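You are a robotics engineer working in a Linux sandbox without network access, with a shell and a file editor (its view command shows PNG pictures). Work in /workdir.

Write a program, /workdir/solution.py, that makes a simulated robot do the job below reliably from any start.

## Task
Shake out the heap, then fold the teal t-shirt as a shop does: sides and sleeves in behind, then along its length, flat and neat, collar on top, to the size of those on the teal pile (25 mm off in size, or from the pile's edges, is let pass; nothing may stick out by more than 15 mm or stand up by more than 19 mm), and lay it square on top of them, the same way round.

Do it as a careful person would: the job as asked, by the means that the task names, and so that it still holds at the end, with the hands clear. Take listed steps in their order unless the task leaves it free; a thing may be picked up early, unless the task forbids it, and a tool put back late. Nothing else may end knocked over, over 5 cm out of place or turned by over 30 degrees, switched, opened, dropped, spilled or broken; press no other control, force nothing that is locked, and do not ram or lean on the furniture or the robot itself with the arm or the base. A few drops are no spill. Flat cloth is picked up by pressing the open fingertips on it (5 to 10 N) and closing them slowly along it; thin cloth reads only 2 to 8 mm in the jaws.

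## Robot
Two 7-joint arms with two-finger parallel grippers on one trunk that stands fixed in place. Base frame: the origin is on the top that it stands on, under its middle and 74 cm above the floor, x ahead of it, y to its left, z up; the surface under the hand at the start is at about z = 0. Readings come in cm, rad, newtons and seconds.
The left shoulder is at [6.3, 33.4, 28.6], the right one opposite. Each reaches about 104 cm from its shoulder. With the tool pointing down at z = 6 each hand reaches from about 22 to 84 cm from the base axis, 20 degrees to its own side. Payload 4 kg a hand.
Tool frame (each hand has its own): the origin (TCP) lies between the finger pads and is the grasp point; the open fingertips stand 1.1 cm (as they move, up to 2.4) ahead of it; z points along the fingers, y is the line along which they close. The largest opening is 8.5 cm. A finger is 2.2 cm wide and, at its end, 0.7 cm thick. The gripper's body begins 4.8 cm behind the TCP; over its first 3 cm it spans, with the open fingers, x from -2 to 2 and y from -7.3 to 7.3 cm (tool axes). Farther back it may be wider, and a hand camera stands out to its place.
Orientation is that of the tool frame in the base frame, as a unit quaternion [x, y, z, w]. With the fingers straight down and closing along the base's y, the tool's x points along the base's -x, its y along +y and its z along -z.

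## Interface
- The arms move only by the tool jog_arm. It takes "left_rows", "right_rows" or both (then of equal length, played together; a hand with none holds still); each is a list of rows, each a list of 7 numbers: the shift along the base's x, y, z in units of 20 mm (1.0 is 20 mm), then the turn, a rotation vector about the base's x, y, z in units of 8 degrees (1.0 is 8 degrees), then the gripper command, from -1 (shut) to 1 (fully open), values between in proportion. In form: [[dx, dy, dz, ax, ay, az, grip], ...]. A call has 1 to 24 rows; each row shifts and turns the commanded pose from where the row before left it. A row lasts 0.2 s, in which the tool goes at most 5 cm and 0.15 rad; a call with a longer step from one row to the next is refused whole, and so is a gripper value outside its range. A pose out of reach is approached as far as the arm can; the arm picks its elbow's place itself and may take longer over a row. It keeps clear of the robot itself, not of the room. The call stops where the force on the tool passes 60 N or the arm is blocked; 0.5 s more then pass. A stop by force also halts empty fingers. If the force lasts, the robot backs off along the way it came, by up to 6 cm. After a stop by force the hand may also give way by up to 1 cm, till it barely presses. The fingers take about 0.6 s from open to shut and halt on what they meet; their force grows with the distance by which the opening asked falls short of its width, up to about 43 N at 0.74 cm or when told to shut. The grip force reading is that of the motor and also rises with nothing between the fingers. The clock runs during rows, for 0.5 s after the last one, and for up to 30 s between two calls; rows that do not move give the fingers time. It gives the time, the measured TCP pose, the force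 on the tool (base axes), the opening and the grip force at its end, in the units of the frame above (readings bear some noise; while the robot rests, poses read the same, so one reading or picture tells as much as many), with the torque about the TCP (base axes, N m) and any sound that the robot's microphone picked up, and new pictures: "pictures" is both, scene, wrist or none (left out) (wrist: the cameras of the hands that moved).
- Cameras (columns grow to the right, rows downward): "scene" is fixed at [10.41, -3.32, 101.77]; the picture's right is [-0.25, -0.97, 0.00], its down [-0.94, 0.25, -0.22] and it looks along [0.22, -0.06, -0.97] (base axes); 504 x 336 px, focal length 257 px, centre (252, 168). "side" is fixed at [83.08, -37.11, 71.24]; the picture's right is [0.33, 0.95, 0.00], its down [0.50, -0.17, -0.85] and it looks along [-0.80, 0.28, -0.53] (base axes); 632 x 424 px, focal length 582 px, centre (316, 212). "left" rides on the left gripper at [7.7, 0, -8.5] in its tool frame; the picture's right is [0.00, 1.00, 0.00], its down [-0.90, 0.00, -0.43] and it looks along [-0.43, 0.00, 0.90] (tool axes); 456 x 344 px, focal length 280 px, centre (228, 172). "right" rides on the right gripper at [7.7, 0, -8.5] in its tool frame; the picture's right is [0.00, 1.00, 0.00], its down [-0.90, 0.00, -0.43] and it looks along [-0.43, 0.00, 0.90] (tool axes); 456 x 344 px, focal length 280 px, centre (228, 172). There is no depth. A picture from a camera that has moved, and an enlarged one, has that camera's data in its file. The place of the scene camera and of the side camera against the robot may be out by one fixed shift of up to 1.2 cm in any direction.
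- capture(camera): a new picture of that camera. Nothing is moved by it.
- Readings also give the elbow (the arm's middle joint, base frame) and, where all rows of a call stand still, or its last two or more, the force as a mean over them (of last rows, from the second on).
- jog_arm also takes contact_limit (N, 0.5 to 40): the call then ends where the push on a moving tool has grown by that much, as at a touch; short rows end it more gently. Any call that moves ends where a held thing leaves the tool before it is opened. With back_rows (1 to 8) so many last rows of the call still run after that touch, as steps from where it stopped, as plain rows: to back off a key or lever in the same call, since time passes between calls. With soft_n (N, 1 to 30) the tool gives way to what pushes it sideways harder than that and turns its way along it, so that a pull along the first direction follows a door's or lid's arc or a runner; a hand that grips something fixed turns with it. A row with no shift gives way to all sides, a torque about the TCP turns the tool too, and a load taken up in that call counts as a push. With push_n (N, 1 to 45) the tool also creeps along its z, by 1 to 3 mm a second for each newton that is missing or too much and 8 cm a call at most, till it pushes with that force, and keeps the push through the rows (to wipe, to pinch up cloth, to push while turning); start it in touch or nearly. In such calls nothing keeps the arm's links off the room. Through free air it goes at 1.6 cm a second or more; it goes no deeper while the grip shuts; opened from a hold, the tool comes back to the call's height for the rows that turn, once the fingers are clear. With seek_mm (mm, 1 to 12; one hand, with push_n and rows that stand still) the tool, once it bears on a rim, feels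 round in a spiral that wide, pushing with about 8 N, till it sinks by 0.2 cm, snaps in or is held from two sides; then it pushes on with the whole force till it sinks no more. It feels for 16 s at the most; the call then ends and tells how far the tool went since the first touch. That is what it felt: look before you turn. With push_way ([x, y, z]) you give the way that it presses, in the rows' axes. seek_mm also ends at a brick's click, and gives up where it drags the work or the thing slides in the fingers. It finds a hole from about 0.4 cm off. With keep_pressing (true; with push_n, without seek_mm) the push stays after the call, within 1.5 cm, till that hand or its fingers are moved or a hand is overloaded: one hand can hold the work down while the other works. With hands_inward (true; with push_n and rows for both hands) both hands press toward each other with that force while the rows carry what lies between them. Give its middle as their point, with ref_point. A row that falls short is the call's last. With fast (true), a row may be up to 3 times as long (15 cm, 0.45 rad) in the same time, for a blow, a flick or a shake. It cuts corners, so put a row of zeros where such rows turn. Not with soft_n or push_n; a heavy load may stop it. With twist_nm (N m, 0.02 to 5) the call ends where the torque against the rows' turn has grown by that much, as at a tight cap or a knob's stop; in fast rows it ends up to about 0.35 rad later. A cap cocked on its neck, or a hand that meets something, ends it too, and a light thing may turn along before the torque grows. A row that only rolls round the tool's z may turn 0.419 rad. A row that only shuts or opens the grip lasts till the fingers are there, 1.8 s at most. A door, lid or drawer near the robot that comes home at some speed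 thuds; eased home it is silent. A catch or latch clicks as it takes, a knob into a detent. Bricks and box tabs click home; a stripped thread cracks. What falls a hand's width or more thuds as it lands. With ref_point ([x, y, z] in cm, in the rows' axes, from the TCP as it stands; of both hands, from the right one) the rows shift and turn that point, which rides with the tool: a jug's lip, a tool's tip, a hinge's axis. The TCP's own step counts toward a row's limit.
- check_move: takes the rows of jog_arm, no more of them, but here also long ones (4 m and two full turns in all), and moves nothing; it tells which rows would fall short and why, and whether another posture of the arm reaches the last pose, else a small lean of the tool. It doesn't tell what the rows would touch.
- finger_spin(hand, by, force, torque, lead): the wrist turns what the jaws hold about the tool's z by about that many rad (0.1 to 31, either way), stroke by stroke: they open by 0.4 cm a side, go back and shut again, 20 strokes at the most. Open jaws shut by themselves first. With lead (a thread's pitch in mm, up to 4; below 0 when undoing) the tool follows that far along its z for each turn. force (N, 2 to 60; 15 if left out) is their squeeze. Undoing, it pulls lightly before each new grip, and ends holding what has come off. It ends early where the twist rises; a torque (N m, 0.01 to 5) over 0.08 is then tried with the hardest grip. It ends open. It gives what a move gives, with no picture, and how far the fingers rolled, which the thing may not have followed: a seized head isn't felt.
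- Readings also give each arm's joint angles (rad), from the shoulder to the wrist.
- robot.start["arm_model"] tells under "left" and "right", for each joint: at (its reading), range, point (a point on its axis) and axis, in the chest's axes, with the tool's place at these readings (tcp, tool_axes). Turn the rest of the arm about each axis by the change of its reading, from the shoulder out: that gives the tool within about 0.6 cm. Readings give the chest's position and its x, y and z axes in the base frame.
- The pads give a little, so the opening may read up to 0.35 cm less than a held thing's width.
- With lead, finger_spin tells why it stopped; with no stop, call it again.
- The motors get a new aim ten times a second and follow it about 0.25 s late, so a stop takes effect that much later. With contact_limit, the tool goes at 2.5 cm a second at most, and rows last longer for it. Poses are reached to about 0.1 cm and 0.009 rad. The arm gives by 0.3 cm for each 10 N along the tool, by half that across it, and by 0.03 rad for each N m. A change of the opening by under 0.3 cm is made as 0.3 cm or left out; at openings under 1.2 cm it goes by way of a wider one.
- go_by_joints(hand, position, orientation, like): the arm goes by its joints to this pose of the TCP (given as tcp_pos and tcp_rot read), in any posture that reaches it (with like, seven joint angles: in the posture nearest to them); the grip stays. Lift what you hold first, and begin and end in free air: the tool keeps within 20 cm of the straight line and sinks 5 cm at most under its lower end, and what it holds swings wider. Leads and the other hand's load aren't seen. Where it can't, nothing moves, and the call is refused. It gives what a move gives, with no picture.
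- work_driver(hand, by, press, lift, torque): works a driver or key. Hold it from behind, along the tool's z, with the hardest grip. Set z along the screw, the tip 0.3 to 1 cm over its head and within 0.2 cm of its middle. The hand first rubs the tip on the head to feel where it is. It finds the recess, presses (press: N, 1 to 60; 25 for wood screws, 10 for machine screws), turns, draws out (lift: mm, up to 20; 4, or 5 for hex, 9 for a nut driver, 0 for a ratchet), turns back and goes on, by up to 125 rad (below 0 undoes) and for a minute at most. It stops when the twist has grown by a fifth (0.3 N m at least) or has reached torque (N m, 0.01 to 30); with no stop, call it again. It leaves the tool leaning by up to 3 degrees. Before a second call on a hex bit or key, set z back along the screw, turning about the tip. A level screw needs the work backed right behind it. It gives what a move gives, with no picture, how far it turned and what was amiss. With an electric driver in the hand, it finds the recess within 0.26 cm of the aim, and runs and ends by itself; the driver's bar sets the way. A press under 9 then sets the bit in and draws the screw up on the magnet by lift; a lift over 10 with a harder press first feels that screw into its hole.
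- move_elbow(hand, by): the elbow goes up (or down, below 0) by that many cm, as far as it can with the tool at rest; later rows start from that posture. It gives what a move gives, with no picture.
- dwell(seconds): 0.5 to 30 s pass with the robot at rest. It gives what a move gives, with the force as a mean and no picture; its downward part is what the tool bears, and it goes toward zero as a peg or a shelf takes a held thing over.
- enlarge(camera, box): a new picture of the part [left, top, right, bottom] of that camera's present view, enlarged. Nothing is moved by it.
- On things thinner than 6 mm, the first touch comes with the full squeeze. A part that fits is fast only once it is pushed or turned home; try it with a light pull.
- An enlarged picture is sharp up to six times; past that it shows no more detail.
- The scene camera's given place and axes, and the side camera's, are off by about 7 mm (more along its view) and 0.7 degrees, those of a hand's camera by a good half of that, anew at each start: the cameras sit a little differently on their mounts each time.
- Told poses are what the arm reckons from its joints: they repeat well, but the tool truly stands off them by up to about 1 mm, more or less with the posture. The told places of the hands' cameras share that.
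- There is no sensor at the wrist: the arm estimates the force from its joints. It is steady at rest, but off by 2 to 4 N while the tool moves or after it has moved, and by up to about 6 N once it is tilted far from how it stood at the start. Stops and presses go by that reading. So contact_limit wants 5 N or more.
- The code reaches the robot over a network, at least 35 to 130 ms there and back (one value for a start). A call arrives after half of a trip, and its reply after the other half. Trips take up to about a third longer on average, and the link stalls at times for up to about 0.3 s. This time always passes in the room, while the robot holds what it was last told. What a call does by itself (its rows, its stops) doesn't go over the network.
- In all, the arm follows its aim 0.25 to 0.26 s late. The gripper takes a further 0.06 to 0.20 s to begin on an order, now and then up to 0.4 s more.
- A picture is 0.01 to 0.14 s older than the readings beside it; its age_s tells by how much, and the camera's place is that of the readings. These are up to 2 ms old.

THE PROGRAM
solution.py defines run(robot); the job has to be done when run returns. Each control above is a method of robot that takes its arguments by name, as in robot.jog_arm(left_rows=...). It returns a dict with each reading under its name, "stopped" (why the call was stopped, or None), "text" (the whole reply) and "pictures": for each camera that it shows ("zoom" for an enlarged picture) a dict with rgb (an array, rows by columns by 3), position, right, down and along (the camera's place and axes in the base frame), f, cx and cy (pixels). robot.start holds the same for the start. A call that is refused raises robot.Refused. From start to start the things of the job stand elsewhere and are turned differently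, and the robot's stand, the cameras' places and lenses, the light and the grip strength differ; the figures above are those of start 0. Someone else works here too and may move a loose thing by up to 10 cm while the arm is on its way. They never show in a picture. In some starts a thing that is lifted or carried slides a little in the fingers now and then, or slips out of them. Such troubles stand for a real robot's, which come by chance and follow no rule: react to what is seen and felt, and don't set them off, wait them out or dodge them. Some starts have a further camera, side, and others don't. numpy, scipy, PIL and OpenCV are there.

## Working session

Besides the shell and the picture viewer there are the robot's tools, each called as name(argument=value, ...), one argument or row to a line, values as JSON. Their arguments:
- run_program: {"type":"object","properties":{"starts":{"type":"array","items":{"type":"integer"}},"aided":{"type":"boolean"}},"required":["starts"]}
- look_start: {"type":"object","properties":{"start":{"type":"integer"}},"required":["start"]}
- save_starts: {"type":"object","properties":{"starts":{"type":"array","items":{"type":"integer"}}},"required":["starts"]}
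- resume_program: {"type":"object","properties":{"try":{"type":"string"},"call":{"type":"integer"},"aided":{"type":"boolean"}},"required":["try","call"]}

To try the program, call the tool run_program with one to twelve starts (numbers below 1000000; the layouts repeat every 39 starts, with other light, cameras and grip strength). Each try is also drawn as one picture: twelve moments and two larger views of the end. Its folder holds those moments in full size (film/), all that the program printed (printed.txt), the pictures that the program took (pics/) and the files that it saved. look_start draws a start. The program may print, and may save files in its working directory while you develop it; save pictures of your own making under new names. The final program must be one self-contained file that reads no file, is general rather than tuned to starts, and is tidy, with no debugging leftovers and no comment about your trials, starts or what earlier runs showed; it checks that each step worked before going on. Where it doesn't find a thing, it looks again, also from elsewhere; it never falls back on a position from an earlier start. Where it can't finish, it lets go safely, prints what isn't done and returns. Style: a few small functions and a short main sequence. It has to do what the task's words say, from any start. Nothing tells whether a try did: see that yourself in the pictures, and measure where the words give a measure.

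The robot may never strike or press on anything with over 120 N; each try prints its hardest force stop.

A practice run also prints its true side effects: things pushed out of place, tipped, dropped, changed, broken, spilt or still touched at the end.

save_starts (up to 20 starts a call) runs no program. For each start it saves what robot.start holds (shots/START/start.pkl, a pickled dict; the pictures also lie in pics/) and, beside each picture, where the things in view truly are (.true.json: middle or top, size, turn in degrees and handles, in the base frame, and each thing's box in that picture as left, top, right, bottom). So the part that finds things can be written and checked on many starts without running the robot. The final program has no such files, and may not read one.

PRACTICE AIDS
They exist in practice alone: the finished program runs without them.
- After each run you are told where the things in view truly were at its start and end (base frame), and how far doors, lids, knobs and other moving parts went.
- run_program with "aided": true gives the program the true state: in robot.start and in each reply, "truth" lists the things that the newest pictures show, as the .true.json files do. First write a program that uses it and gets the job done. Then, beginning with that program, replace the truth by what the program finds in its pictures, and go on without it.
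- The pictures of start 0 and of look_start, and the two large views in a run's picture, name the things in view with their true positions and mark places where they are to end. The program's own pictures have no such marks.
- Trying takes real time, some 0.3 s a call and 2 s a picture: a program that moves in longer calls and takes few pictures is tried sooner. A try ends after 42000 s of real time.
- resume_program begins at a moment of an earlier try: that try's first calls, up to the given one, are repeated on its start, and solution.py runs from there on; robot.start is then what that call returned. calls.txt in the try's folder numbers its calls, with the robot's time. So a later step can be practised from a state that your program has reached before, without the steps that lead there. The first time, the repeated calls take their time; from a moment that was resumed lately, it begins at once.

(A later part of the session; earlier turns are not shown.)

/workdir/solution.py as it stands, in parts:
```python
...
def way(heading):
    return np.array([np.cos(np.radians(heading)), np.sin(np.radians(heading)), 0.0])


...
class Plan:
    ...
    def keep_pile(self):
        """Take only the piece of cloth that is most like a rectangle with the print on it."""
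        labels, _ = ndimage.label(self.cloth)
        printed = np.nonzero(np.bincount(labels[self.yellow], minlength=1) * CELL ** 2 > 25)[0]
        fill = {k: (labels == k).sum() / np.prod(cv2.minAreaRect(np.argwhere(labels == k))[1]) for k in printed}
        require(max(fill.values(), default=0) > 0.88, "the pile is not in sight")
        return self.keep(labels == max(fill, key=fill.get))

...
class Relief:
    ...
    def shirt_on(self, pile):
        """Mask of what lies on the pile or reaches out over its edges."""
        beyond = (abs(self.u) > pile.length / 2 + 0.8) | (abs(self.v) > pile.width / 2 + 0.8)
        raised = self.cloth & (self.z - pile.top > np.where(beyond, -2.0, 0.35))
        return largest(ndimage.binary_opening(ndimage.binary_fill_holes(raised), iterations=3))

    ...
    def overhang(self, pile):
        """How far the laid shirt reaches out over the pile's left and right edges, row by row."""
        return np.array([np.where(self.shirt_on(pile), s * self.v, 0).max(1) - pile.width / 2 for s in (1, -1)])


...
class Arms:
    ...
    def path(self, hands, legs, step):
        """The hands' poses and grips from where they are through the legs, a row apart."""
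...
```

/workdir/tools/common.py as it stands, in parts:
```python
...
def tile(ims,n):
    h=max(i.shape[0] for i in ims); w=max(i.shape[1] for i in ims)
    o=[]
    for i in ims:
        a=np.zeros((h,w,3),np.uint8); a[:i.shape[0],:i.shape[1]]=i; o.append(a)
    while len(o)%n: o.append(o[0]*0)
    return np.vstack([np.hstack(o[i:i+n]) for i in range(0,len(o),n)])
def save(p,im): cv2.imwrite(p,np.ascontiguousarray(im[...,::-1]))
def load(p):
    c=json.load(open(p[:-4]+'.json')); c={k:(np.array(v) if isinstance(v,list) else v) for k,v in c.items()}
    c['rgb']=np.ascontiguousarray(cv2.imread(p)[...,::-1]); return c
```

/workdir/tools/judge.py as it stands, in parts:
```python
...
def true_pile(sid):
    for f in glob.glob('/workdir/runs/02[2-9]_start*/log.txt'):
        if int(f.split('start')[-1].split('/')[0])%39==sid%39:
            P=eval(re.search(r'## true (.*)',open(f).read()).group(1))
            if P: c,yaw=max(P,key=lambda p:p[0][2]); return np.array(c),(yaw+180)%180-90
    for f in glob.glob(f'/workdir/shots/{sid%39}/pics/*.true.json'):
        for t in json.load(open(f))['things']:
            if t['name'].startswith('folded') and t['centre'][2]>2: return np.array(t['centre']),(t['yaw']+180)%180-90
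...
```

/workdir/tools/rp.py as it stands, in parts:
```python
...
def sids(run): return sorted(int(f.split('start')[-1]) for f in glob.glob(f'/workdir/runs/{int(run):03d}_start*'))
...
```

```bash
cd /workdir && python - <<'E'
import pickle
R=pickle.load(open('old/judge27.pkl','rb'))
for r in R: print(r[0])
E
cat tools/rp.py | head -60; cat tools/endbox.py | head -50
```

```text
351 pile err u 0.3 v 0.6 h -0.6 size 35.4 28.5 stereo bias -0.4
    collar=-0.2 fold=1.2 length=1.3 left_s=1.5 right_=1.6 width=2.7 outlin=1.4 height=2.3 top=8.4 printv=-1.4
    collar=-0.2 fold=0.9 length=1.0 left_s=1.5 right_=1.3 width=1.8 outlin=1.5 height=1.4 top=7.6 printv=-1.4
    collar=-0.2 fold=1.2 length=1.3 left_s=0.3 right_=1.6 width=1.5 outlin=1.5 height=1.9 top=7.9 printv=-1.2
    collar=-0.2 fold=0.9 length=1.0 left_s=1.5 right_=1.3 width=1.5 outlin=1.7 height=1.5 top=7.7 printv=-1.4
    collar=-0.2 fold=0.9 length=1.0 left_s=0.3 right_=0.4 width=0.0 outlin=0.9 height=1.5 top=7.7 printv=-1.3
    collar=-0.2 fold=0.9 length=1.0 left_s=0.3 right_=1.3 width=0.6 outlin=0.8 height=1.3 top=7.4 printv=-1.6
353 pile err u 0.4 v 0.0 h 0.0 size 35.6 28.5 stereo bias -0.5
    collar=1.1 fold=2.0 length=0.8 left_s=1.5 right_=1.3 width=2.4 outlin=0.8 height=2.2 top=8.4 printv=-1.4
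    collar=1.0 fold=0.8 length=-0.3 left_s=1.5 right_=2.5 width=3.3 outlin=1.2 height=1.9 top=8.2 printv=-1.8
    collar=1.1 fold=0.8 length=-0.4 left_s=2.1 right_=-2.0 width=-0.3 outlin=0.7 height=2.4 top=8.6 printv=0.2
    collar=1.1 fold=1.4 length=0.2 left_s=2.4 right_=-1.1 width=0.9 outlin=0.6 height=1.3 top=7.5 printv=0.2
    collar=1.1 fold=1.1 length=-0.1 left_s=0.9 right_=-0.8 width=-0.6 outlin=0.8 height=2.7 top=8.9 printv=-0.0
    collar=1.0 fold=0.8 length=-0.3 left_s=1.5 right_=-1.1 width=0.0 outlin=0.6 height=1.5 top=7.8 printv=-0.0
    collar=1.0 fold=0.8 length=-0.3 left_s=1.5 right_=-1.1 width=0.0 outlin=0.7 height=1.7 top=8.0 printv=-0.1
    collar=1.0 fold=0.8 length=-0.3 left_s=1.8 right_=-0.8 width=0.0 outlin=1.0 height=1.4 top=7.7 printv=-0.2
357 pile err u -0.2 v -0.0 h -0.4 size 35.1 27.9 stereo bias -0.4
    collar=0.2 fold=1.1 length=0.8 left_s=-0.7 right_=0.6 width=-0.6 outlin=0.9 height=2.4 top=8.4 printv=-0.7
    collar=-0.3 fold=0.8 length=0.9 left_s=-0.1 right_=1.2 width=0.6 outlin=0.9 height=1.7 top=7.8 printv=-1.5
    collar=-0.1 fold=0.8 length=0.8 left_s=-0.4 right_=0.0 width=-0.6 outlin=0.8 height=1.7 top=7.8 printv=-1.2
    collar=-0.1 fold=0.8 length=0.7 left_s=-0.1 right_=1.2 width=0.6 outlin=0.8 height=1.1 top=7.2 printv=-1.4
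    collar=-0.1 fold=0.8 length=0.8 left_s=-0.4 right_=1.2 width=0.3 outlin=0.9 height=1.3 top=7.3 printv=-1.3
    collar=0.0 fold=1.1 length=0.9 left_s=-0.1 right_=1.2 width=0.6 outlin=0.7 height=1.1 top=6.8 printv=-1.3
364 pile err u 0.9 v 0.4 h -1.1 size 35.3 28.3 stereo bias -0.5
    collar=0.2 fold=0.1 length=-0.2 left_s=0.4 right_=2.6 width=2.0 outlin=1.2 height=2.6 top=8.9 printv=-1.6
    collar=0.1 fold=0.4 length=0.2 left_s=1.0 right_=2.6 width=2.0 outlin=1.2 height=1.8 top=8.1 printv=-1.6
    collar=0.0 fold=0.4 length=0.2 left_s=-0.2 right_=2.3 width=1.4 outlin=1.7 height=2.2 top=8.4 printv=-1.5
    collar=0.0 fold=0.4 length=0.2 left_s=0.4 right_=2.0 width=1.1 outlin=1.3 height=1.2 top=7.5 printv=-1.5
    collar=0.1 fold=0.4 length=0.2 left_s=0.4 right_=2.3 width=1.7 outlin=1.4 height=2.2 top=8.4 printv=-1.6
    collar=0.0 fold=0.4 length=0.3 left_s=0.4 right_=2.0 width=1.7 outlin=1.4 height=1.3 top=7.5 printv=-1.5
    collar=0.1 fold=0.1 length=-0.1 left_s=1.0 right_=1.4 width=0.5 outlin=1.0 height=1.5 top=7.8 printv=-1.1
    collar=0.1 fold=0.4 length=0.2 left_s=1.3 right_=1.1 width=0.8 outlin=1.1 height=1.3 top=7.5 printv=-1.0
370 pile err u 0.9 v 0.4 h 0.3 size 35.2 28.4 stereo bias -0.4
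    collar=0.9 fold=1.3 length=0.3 left_s=1.2 right_=2.8 width=3.1 outlin=1.4 height=2.4 top=8.4 printv=-0.6
    collar=0.8 fold=1.0 length=0.1 left_s=1.2 right_=2.8 width=3.1 outlin=1.6 height=1.4 top=7.5 printv=-1.0
    collar=0.8 fold=1.0 length=0.1 left_s=0.0 right_=1.9 width=1.3 outlin=1.7 height=2.3 top=8.3 printv=-0.8
    collar=0.7 fold=1.3 length=0.5 left_s=0.9 right_=2.2 width=2.5 outlin=1.5 height=1.4 top=7.5 printv=-0.6
    collar=0.7 fold=1.3 length=0.5 left_s=0.6 right_=0.1 width=0.1 outlin=0.7 height=2.5 top=8.6 printv=-0.6
    collar=0.7 fold=1.6 length=0.8 left_s=0.9 right_=0.7 width=1.0 outlin=0.9 height=1.2 top=7.2 printv=-0.7
372 pile err u 0.5 v 0.3 h -0.8 size 35.6 28.7 stereo bias -0.4
    collar=-0.7 fold=0.5 length=1.1 left_s=1.4 right_=3.6 width=3.7 outlin=1.7 height=2.8 top=8.8 printv=-0.2
    collar=-1.0 fold=0.2 length=1.1 left_s=1.1 right_=3.0 width=3.7 outlin=1.2 height=2.1 top=8.2 printv=-0.2
    collar=-0.9 fold=0.5 length=1.3 left_s=-0.1 right_=0.3 width=-0.2 outlin=0.8 height=2.6 top=8.7 printv=-0.2
    collar=-0.9 fold=0.8 length=1.6 left_s=1.4 right_=2.1 width=2.8 outlin=1.9 height=1.7 top=7.5 printv=-0.1
    collar=-0.9 fold=0.2 length=1.0 left_s=-0.1 right_=0.9 width=0.4 outlin=1.0 height=2.7 top=8.8 printv=-0.2
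    collar=-1.1 fold=-0.1 length=0.9 left_s=0.5 right_=1.5 width=1.3 outlin=1.5 height=2.6 top=8.7 printv=-0.2
    collar=-1.0 fold=0.5 length=1.4 left_s=0.2 right_=0.9 width=0.7 outlin=1.1 height=1.7 top=7.8 printv=0.0
    collar=-1.1 fold=0.2 length=1.2 left_s=0.5 right_=0.3 width=0.4 outlin=0.7 height=1.7 top=7.8 printv=-0.0
    collar=-1.1 fold=0.2 length=1.2 left_s=0.5 right_=0.6 width=0.4 outlin=0.8 height=2.2 top=8.2 printv=-0.0
    collar=-1.1 fold=0.5 length=1.5 left_s=0.8 right_=0.3 width=0.1 outlin=0.7 height=1.6 top=7.7 printv=-0.1
373 pile err u 0.8 v -0.3 h 0.0 size 35.1 27.9 stereo bias -0.5
    collar=1.4 fold=-0.1 length=-1.6 left_s=-0.6 right_=2.2 width=0.9 outlin=0.6 height=2.4 top=8.6 printv=-3.0
    collar=1.2 fold=0.2 length=-1.1 left_s=-0.3 right_=3.4 width=2.7 outlin=0.6 height=1.1 top=7.4 printv=-2.9
    collar=1.9 fold=2.0 length=-0.0 left_s=1.5 right_=0.1 width=0.6 outlin=0.9 height=2.4 top=8.6 printv=-2.4
    collar=1.8 fold=2.0 length=0.0 left_s=1.8 right_=0.4 width=1.2 outlin=0.9 height=1.1 top=7.0 printv=-2.4
    collar=1.8 fold=2.0 length=0.0 left_s=2.1 right_=0.4 width=1.5 outlin=1.0 height=1.6 top=7.7 printv=-2.4
    collar=1.8 fold=1.7 length=-0.2 left_s=1.2 right_=0.1 width=0.3 outlin=0.5 height=1.1 top=7.2 printv=-2.3
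377 pile err u 0.4 v 0.6 h -0.3 size 35.1 28.5 stereo bias -0.9
    collar=0.2 fold=2.0 length=1.6 left_s=2.4 right_=0.6 width=1.5 outlin=1.7 height=2.8 top=9.3 printv=-0.3
    collar=0.1 fold=1.4 length=1.2 left_s=2.1 right_=0.6 width=1.8 outlin=1.6 height=1.8 top=8.3 printv=-0.5
    collar=0.2 fold=2.0 length=1.7 left_s=1.5 right_=0.3 width=1.2 outlin=1.5 height=1.9 top=8.5 printv=-0.6
    collar=0.3 fold=2.0 length=1.5 left_s=1.8 right_=0.6 width=1.8 outlin=1.6 height=1.2 top=7.8 printv=-0.5
    collar=0.4 fold=2.0 length=1.5 left_s=1.2 right_=0.3 width=0.6 outlin=1.4 height=2.0 top=8.6 printv=-0.4
    collar=0.3 fold=2.0 length=1.5 left_s=1.8 right_=0.6 width=1.8 outlin=1.8 height=1.3 top=7.8 printv=-0.4
    collar=0.4 fold=2.0 length=1.5 left_s=1.5 right_=0.3 width=1.2 outlin=1.5 height=1.7 top=8.2 printv=-0.4
    collar=0.3 fold=2.0 length=1.5 left_s=2.1 right_=0.3 width=1.5 outlin=1.9 height=1.5 top=8.1 printv=-0.6
379 pile err u 0.5 v 0.7 h 0.4 size 35.4 28.2 stereo bias -0.4
    collar=-0.4 fold=-0.0 length=0.3 left_s=-0.2 right_=0.2 width=-0.6 outlin=0.8 height=2.9 top=9.0 printv=-0.0
    collar=-0.5 fold=0.6 length=1.0 left_s=-0.2 right_=0.5 width=-0.6 outlin=0.7 height=1.7 top=7.8 printv=0.0
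    collar=-0.6 fold=0.6 length=1.1 left_s=-0.2 right_=-0.7 width=-1.2 outlin=0.5 height=1.7 top=7.8 printv=-0.1
    collar=-0.5 fold=0.6 length=1.0 left_s=-0.2 right_=-0.1 width=-0.6 outlin=0.7 height=1.6 top=7.8 printv=0.1
    collar=-0.5 fold=0.6 length=1.0 left_s=-0.2 right_=0.2 width=-0.6 outlin=0.6 height=1.7 top=7.8 printv=0.1
    collar=-0.5 fold=0.6 length=1.0 left_s=-0.2 right_=-0.1 width=-0.6 outlin=0.7 height=1.8 top=7.9 printv=0.2
    collar=-0.5 fold=0.6 length=1.0 left_s=0.1 right_=-0.1 width=-0.3 outlin=0.6 height=1.5 top=7.7 printv=0.1
381 pile err u 0.9 v -0.5 h 0.5 size 35.1 28.1 stereo bias -0.5
    collar=1.8 fold=0.7 length=-1.2 left_s=-0.7 right_=1.8 width=0.1 outlin=1.2 height=2.5 top=8.8 printv=-2.1
    collar=1.6 fold=0.7 length=-1.0 left_s=-1.0 right_=2.1 width=0.4 outlin=1.3 height=1.4 top=7.7 printv=-2.3
    collar=1.6 fold=0.4 length=-1.3 left_s=-0.7 right_=0.9 width=-0.2 outlin=1.1 height=2.0 top=8.2 printv=-2.2
    collar=1.7 fold=1.0 length=-0.8 left_s=-1.0 right_=1.5 width=0.1 outlin=1.0 height=1.3 top=7.5 printv=-2.3
    collar=1.9 fold=1.6 length=-0.4 left_s=0.2 right_=0.3 width=-0.5 outlin=1.3 height=1.2 top=7.5 printv=-1.7
    collar=1.9 fold=1.3 length=-0.7 left_s=0.5 right_=0.3 width=-0.5 outlin=1.0 height=0.9 top=7.2 printv=-1.7
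384 pile err u 0.8 v -0.2 h -0.1 size 35.1 28.2 stereo bias -0.6
    collar=0.6 fold=1.4 length=0.6 left_s=0.1 right_=2.3 width=1.8 outlin=0.6 height=2.7 top=9.1 printv=-2.3
    collar=0.8 fold=1.4 length=0.5 left_s=0.1 right_=2.3 width=1.8 outlin=0.8 height=1.4 top=7.7 printv=-2.6
    collar=0.8 fold=1.4 length=0.5 left_s=-0.2 right_=2.6 width=1.2 outlin=1.1 height=1.9 top=8.2 printv=-2.7
    collar=0.7 fold=1.4 length=0.5 left_s=-0.2 right_=3.2 width=2.7 outlin=1.1 height=1.1 top=7.3 printv=-3.0
    collar=1.0 fold=1.4 length=0.2 left_s=1.9 right_=0.5 width=1.5 outlin=1.0 height=1.8 top=8.2 printv=-1.7
    collar=1.0 fold=1.7 length=0.6 left_s=2.2 right_=1.4 width=3.0 outlin=0.8 height=1.0 top=7.2 printv=-1.9
    collar=0.9 fold=1.4 length=0.3 left_s=0.4 right_=0.5 width=0.6 outlin=0.4 height=1.4 top=7.8 printv=-2.1
    collar=1.0 fold=1.7 length=0.6 left_s=0.7 right_=0.5 width=0.9 outlin=0.6 height=1.1 top=7.3 printv=-2.0
388 pile err u 0.1 v 1.4 h -0.3 size 35.1 28.2 stereo bias -0.0
    collar=-1.3 fold=-0.4 length=0.7 left_s=2.2 right_=-0.1 width=1.5 outlin=0.7 height=2.9 top=8.6 printv=1.0
    collar=-1.7 fold=-1.0 length=0.6 left_s=2.5 right_=0.2 width=2.1 outlin=0.7 height=1.3 top=7.0 printv=0.9
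    collar=-1.0 fold=-1.0 length=-0.2 left_s=1.0 right_=0.5 width=1.2 outlin=0.6 height=2.2 top=8.0 printv=0.6
    collar=-1.1 fold=-1.0 length=-0.1 left_s=1.6 right_=1.1 width=2.1 outlin=0.4 height=1.1 top=6.9 printv=0.5
    collar=-0.9 fold=-1.0 length=-0.2 left_s=1.3 right_=0.2 width=1.2 outlin=0.6 height=1.7 top=7.5 printv=0.6
    collar=-1.0 fold=-0.7 length=0.2 left_s=1.3 right_=0.5 width=1.5 outlin=0.6 height=1.1 top=6.8 printv=0.3
import sys,glob,os,re,json; sys.path.insert(0,os.path.dirname(__file__))
from common import *
def pics(run,sid):
    d=f'/workdir/runs/{int(run):03d}_start{sid}'
    files=sorted(f for f in glob.glob(d+'/pics/*.png') if not os.path.basename(f).startswith('000'))
    files.sort(key=lambda f:int(os.path.basename(f).split('_')[0]))
    lines=[l for l in open(d+'/log.txt') if ' PIC ' in l]
    out=[]
    if len(files)<len(lines)-3: files=[]
    for f,l in zip(files or [None]*len(lines),lines):
        m=re.match(r'(\d+) PIC (\S+) ?(.*)',l.strip()); t=None
        if m.group(3):
            mm=re.match(r'(\[\[.*?\]\]) neck (\[.*?\]) open (\S+) top (\S+) box (\[\[.*\]\])',m.group(3))
            if mm: t=dict(own_corners=json.loads(mm.group(1)),neck=json.loads(mm.group(2)),open=float(mm.group(3)),top=float(mm.group(4)),box=json.loads(mm.group(5)))
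        out.append((m.group(2),f,t))
    return out
def sids(run): return sorted(int(f.split('start')[-1]) for f in glob.glob(f'/workdir/runs/{int(run):03d}_start*'))
if __name__=='__main__':
    # rp.py out ncol scale mode run sids(,|all) tagregex
    out,n,sc,mode,run,ss,pat=sys.argv[1],int(sys.argv[2]),float(sys.argv[3]),sys.argv[4],sys.argv[5],sys.argv[6],sys.argv[7]
    ims=[]
    for sid in (sids(run) if ss=='all' else ss.split(',')):
        for tag,f,t in pics(run,sid):
            if not re.search(pat,tag): continue
            c=load(f); pts=(t['own_corners']+[t['neck']]) if t else []
            if mode=='ortho':
                res=0.25/sc; im=ortho(c,0,85,-75,35,res); uv=[((35-p[1])/res,(85-p[0])/res) for p in pts]; im=grid(im,85,35,res)
            else:
                k=sc*456/c['rgb'].shape[1]
                im=np.ascontiguousarray(cv2.resize(c['rgb'],None,fx=k,fy=k,interpolation=cv2.INTER_AREA if k<1 else cv2.INTER_CUBIC)); uv=[project(c,p)*k for p in pts]
            for i,p in enumerate(uv):
                if np.abs(p).max()<3000: cv2.circle(im,(int(p[0]),int(p[1])),2,[(255,0,0),(255,128,0),(255,0,255),(80,80,255),(255,255,255)][i],-1)
            cv2.putText(im,f"{sid} {tag} top={t['top'] if t else ''}",(3,14),0,0.45,(255,255,0),1)
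            ims.append(im)
    save(out,tile(ims,n))
"""truth after the last pat in the pile's frame"""
import sys,re,numpy as np; sys.path.insert(0,'/workdir/tools')
from rp import pics,sids
for run in sys.argv[1:]:
  for sid in sids(run):
    log=open(f'/workdir/runs/{int(run):03d}_start{sid}/log.txt').read()
    P=eval(re.search(r'## true (.*)',log).group(1))
    L=[p for p in pics(run,sid) if re.search('^(end|pat|tidy)',p[0]) and p[2]]
    if not L or not P: continue
    c,yaw=max(P,key=lambda p:p[0][2]); a=np.radians((yaw+180)%180-90)
    f=lambda p:np.r_[(np.array(p[:2])-c[:2])@np.array([[np.cos(a),-np.sin(a)],[np.sin(a),np.cos(a)]])].round(1)
    t=L[-1][2]; B=np.array([f(p) for p in t['box']]); s=B[np.argsort(B[:,0])]; near,far=s[:2][np.argsort(s[:2,1])],s[2:][np.argsort(s[2:,1])]
    m=re.findall(r'## measures (.*)',log)[-1]; m=dict(x.split('=') for x in m.split())
    pm=re.findall(r'## pile pile=\{middle=(\[.*?\]) heading=(\S+)',log)[-1]
    print(run,sid,f"near={near.tolist()} far={far.tolist()} top={t['top']} neck={f(t['neck']).tolist()} | L{m['left_side']} R{m['right_side']} W{m['width']} pileerr={f(eval(pm[0])).tolist()} {float(pm[1])-np.degrees(a):.1f}")
```

```bash
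cd /workdir && cat > /tmp/cmp.py <<'E'
import sys,pickle; sys.path.insert(0,'/workdir/tools')
from rp import *
G={}; exec(open('/workdir/solution.py').read(),G)
R=pickle.load(open(f'old/judge{sys.argv[1]}.pkl','rb'))
ims=[]
for r in R:
    sid,pile,C=r[3]
    if str(sid) not in sys.argv[2:]: continue
    for a,b in ((1,-2),(2,-1)):
        m=G['colours'](C[a])[0].astype(np.uint8)
        k=3
        im=cv2.resize(C[b]['rgb'],None,fx=k,fy=k,interpolation=cv2.INTER_CUBIC)
        cs,_=cv2.findContours(cv2.resize(m*255,None,fx=k,fy=k,interpolation=cv2.INTER_LINEAR)//128,cv2.RETR_EXTERNAL,cv2.CHAIN_APPROX_NONE)
        cv2.drawContours(im,cs,-1,(255,0,0),1)
        ims.append(im[0:300*k,90*k:370*k])
        print(sid,C[a]['position'],C[b]['position'])
save('/workdir/view/a.png',tile(ims,2))
E
python /tmp/cmp.py 27 388
```

```text
388 [38.18 31.09 50.03] [38.12 31.06 49.81]
388 [50.02 31.04 49.88] [50.13 31.11 49.93]
```

View /workdir/view/a.png

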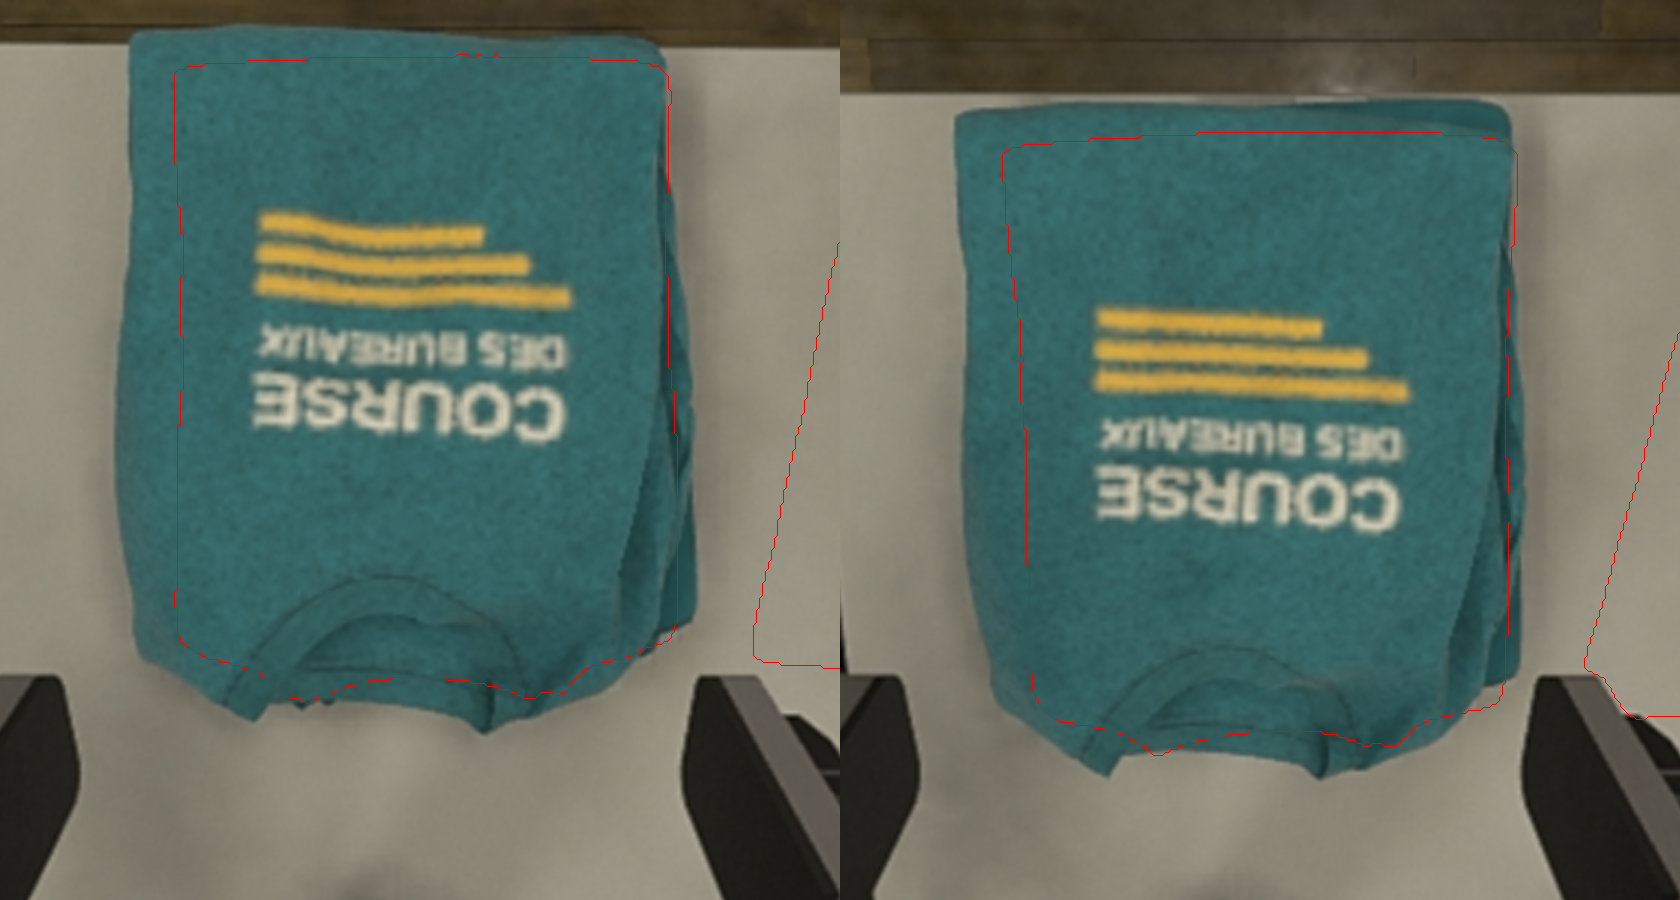

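View /workdir/runs/027_start388/film.png

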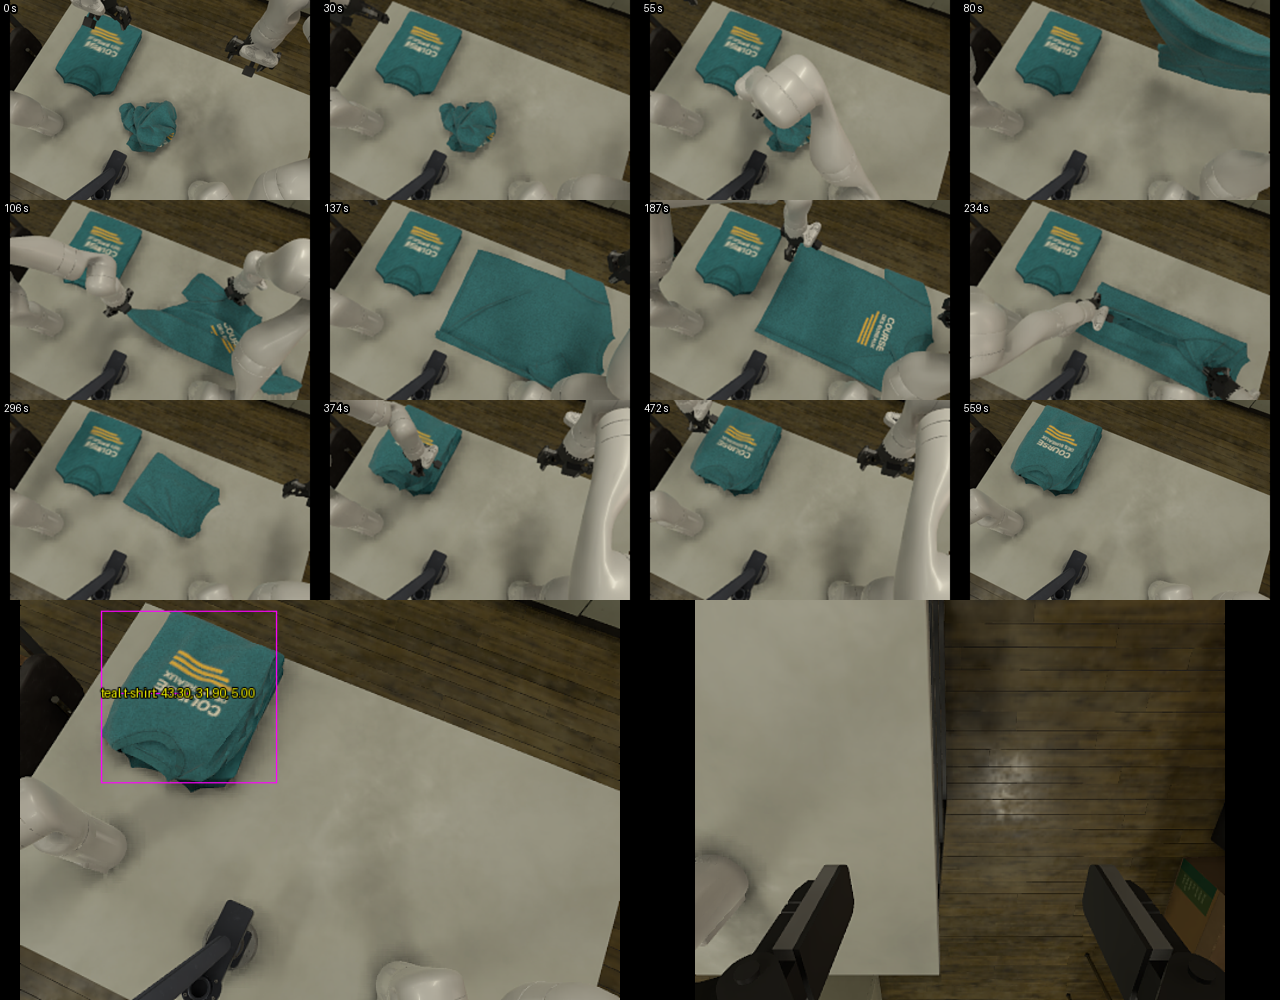

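```bash
cd /workdir && cat > /tmp/pm.py <<'E'
import sys,pickle; sys.path.insert(0,'/workdir/tools')
from rp import *
from judge import true_pile
G={}; exec(open('/workdir/solution.py').read(),G); way=G['way']
for sid in sids(27):
    c,h=true_pile(sid)
    files=sorted(glob.glob(f'/workdir/runs/027_start{sid}/pics/*_left.png'),key=lambda f:int(os.path.basename(f).split('_')[0]))
    C=[load(f) for f in files]
    ks=[i for i,p in enumerate(C) if abs(p['position'][2]-58)<1.5 and np.hypot(*(p['position'][:2]-c[:2]))<5]
    out=[]
    for i in [ks[0]-1]+[k+j for k in ks for j in (0,1,2)]:
        try:
            b=G['box_round'](G['Plan'](C[i],3.1).keep_pile())
            out.append(f"({(b.middle-c)@way(h):4.1f},{(b.middle-c)@way(h+90):4.1f},{b.heading-h:4.1f})")
        except Exception as e: out.append(str(e))
    print(sid,' '.join(out),json.load(open(files[ks[-1]][:-4]+'.json')).get('age_s'))
E
python /tmp/pm.py; ls runs/027_start388/pics | head -80; cat runs/027_start388/pics/$(ls runs/027_start388/pics | grep left.json | tail -1)
```

```text
351 ( 0.5, 0.8,-8.9) ( 0.3, 0.5,-0.8) ( 0.2, 0.5,-0.4) ( 0.4, 0.5,-0.5) ( 0.3, 0.6,-0.6) ( 0.3, 0.5,-0.6) ( 0.4, 0.5,-0.6) 0.085
353 ( 0.2,-0.1, 0.4) ( 0.4, 0.2, 0.3) ( 0.3,-0.0, 0.3) ( 0.6, 0.1, 0.3) ( 0.4, 0.0, 0.0) ( 0.3, 0.1, 0.0) ( 0.6, 0.2, 0.3) 0.13
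357 (-0.3,-0.2,-0.7) (-0.0,-0.0,-0.3) (-0.2,-0.2,-0.3) (-0.0,-0.2,-0.2) (-0.2,-0.0,-0.4) (-0.2,-0.0,-0.2) ( 0.1,-0.2,-0.1) 0.099
364 ( 0.6, 0.1,-0.9) ( 1.0, 0.5,-1.1) ( 0.8, 0.4,-0.9) ( 0.9, 0.3,-1.0) ( 0.9, 0.4,-1.1) ( 0.8, 0.3,-1.0) ( 1.0, 0.2,-0.9) 0.026
370 ( 1.0, 0.4,-0.2) ( 0.9, 0.5, 0.0) ( 0.8, 0.4,-0.1) ( 0.9, 0.4, 0.2) ( 0.9, 0.4, 0.3) ( 0.7, 0.2,-0.0) ( 1.0, 0.4, 0.1) 0.038
372 ( 0.1, 0.0,-0.7) ( 0.5, 0.2,-0.5) ( 0.4, 0.0,-0.4) ( 0.6, 0.3,-0.5) ( 0.5, 0.3,-0.8) ( 0.4,-0.1,-0.3) ( 0.6, 0.2,-0.5) 0.121
373 ( 0.6,-0.2,-0.2) ( 0.6,-0.2,-0.0) ( 0.6,-0.2,-0.1) ( 0.9,-0.2, 0.2) ( 0.8,-0.3, 0.0) ( 0.4,-0.4, 0.3) ( 0.9,-0.2, 0.2) 0.034
377 ( 0.4, 0.1,-0.6) ( 0.4, 0.3,-0.4) ( 0.3, 0.6,-0.4) ( 0.7, 0.5,-0.4) ( 0.4, 0.6,-0.3) ( 0.3, 0.6,-0.2) ( 0.7, 0.6,-0.3) 0.098
379 ( 0.2, 0.5, 0.6) ( 0.6, 0.6, 0.4) ( 0.4, 0.4, 0.3) ( 0.5, 0.4, 0.2) ( 0.5, 0.7, 0.4) ( 0.4, 0.7, 0.4) ( 0.7, 0.9, 0.0) 0.091
381 ( 0.7,-0.8, 0.4) ( 0.8,-0.5, 0.4) ( 0.7,-0.5, 0.8) ( 1.0,-0.5, 0.5) ( 0.9,-0.5, 0.5) ( 0.7,-0.5, 0.7) ( 0.9,-0.3, 0.6) 0.093
384 ( 0.9,-0.3, 0.1) ( 0.8,-0.2, 0.1) ( 0.6,-0.4, 0.1) ( 0.9,-0.2, 0.0) ( 0.8,-0.2,-0.1) ( 0.7,-0.4, 0.3) ( 0.9,-0.2, 0.1) 0.041
388 (-0.2, 1.3,-0.3) (-0.0, 1.1,-0.0) (-0.2, 1.0, 0.0) (-0.0, 1.0, 0.0) ( 0.1, 1.4,-0.3) (-0.2, 1.1, 0.0) (-0.0, 1.1,-0.0) 0.038
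000_left.json
000_left.png
000_right.json
000_right.png
000_scene.json
000_scene.png
000_side.json
000_side.png
006_left.json
006_left.png
012_left.json
012_left.png
015_left.json
015_left.png
017_left.json
017_left.png
022_right.json
022_right.png
026_right.json
026_right.png
041_left.json
041_left.png
044_left.json
044_left.png
056_right.json
056_right.png
075_left.json
075_left.png
078_right.json
078_right.png
095_left.json
095_left.png
100_right.json
100_right.png
116_left.json
116_left.png
120_right.json
120_right.png
135_right.json
135_right.png
138_left.json
138_left.png
147_right.json
147_right.png
154_left.json
154_left.png
156_left.json
156_left.png
158_left.json
158_left.png
160_left.json
160_left.png
194_left.json
194_left.png
196_left.json
196_left.png
208_left.json
208_left.png
210_left.json
210_left.png
220_left.json
220_left.png
222_left.json
222_left.png
234_left.json
234_left.png
236_left.json
236_left.png
244_left.json
244_left.png
246_left.json
246_left.png
257_left.json
257_left.png
259_left.json
259_left.png
{"position": [50.13, 31.11, 49.93], "right": [-0.0036, -1.0, 0.001], "down": [-0.9739, 0.0037, 0.2271], "along": [-0.2271, -0.0001, -0.9739], "f": 279.6, "cx": 228.0, "cy": 172.0, "age_s": 0.014}
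```

```bash
cd /workdir && cat > /tmp/seq377.py <<'E'
import sys,pickle; sys.path.insert(0,'/workdir/tools')
from rp import *
G={}; exec(open('/workdir/solution.py').read(),G)
R=pickle.load(open(f'old/judge{sys.argv[1]}.pkl','rb'))
ims=[]
for r in R:
    sid,pile,C=r[3]
    if str(sid) not in sys.argv[2:]: continue
    for i in range(3,len(C),2):
        im=C[i]['rgb'][0:270,110:350].astype(float); im=np.uint8(np.clip(im*150/np.median(im[100:200,80:160,1]),0,255))
        ims.append(cv2.resize(im,None,fx=1.9,fy=1.9,interpolation=cv2.INTER_CUBIC))
    rel=G['Relief'](C[-2:],pile); oh=rel.overhang(pile); sh=rel.shirt_on(pile)
    for row in range(20,145,6):
        c=np.nonzero(sh[row])[0]
        if len(c): print(round(rel.u[row,0],1),oh[:,row].round(1),rel.z[row,c[-1]-9:c[-1]+1:3].round(1))
save('/workdir/view/a.png',tile(ims,4))
E
python /tmp/seq377.py 27 377
```

```text
-18.0 [-14.2  -6.9] [4.2 4.3 4.5 4.6]
-16.2 [-3.6 -2.7] [4.3 4.6 4.6 4.8]
-14.4 [-0.9 -0.6] [5.4 5.5 5.7 5.6]
-12.6 [-0.6  0. ] [5.5 6.3 6.4 6.2]
-10.8 [-0.3 -0.3] [6.  6.4 6.4 6.2]
-9.0 [-0.  0.] [6.  6.2 6.2 6.1]
-7.2 [-0.   0.3] [5.8 5.8 6.  6. ]
-5.4 [-0.  0.] [6.1 6.1 6.  5.6]
-3.6 [0.6 0. ] [6.2 6.1 5.4 4.3]
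-1.8 [ 2.1 -0.3] [6.  5.3 4.4 2.7]
0.0 [ 1.5 -0.3] [6.4 6.1 5.  3.6]
1.8 [0.3 0. ] [6.3 6.3 6.2 5.2]
3.6 [-0.3  0. ] [6.3 6.3 6.3 6. ]
5.4 [-0.   0.3] [6.5 6.4 6.1 4.9]
7.2 [-0.6  0. ] [6.5 6.5 6.5 5.9]
9.0 [-0.  0.] [6.6 6.5 6.  4.9]
10.8 [-0.3  0. ] [6.5 6.4 5.9 4.6]
12.6 [-0.6  0.3] [6.5 6.3 6.1 4.3]
14.4 [-1.2  0. ] [6.8 6.5 6.3 4.4]
16.2 [-1.8  0. ] [6.5 6.4 6.3 4.6]
18.0 [-2.7 -2.4] [6.2 6.3 6.1 5.7]
```

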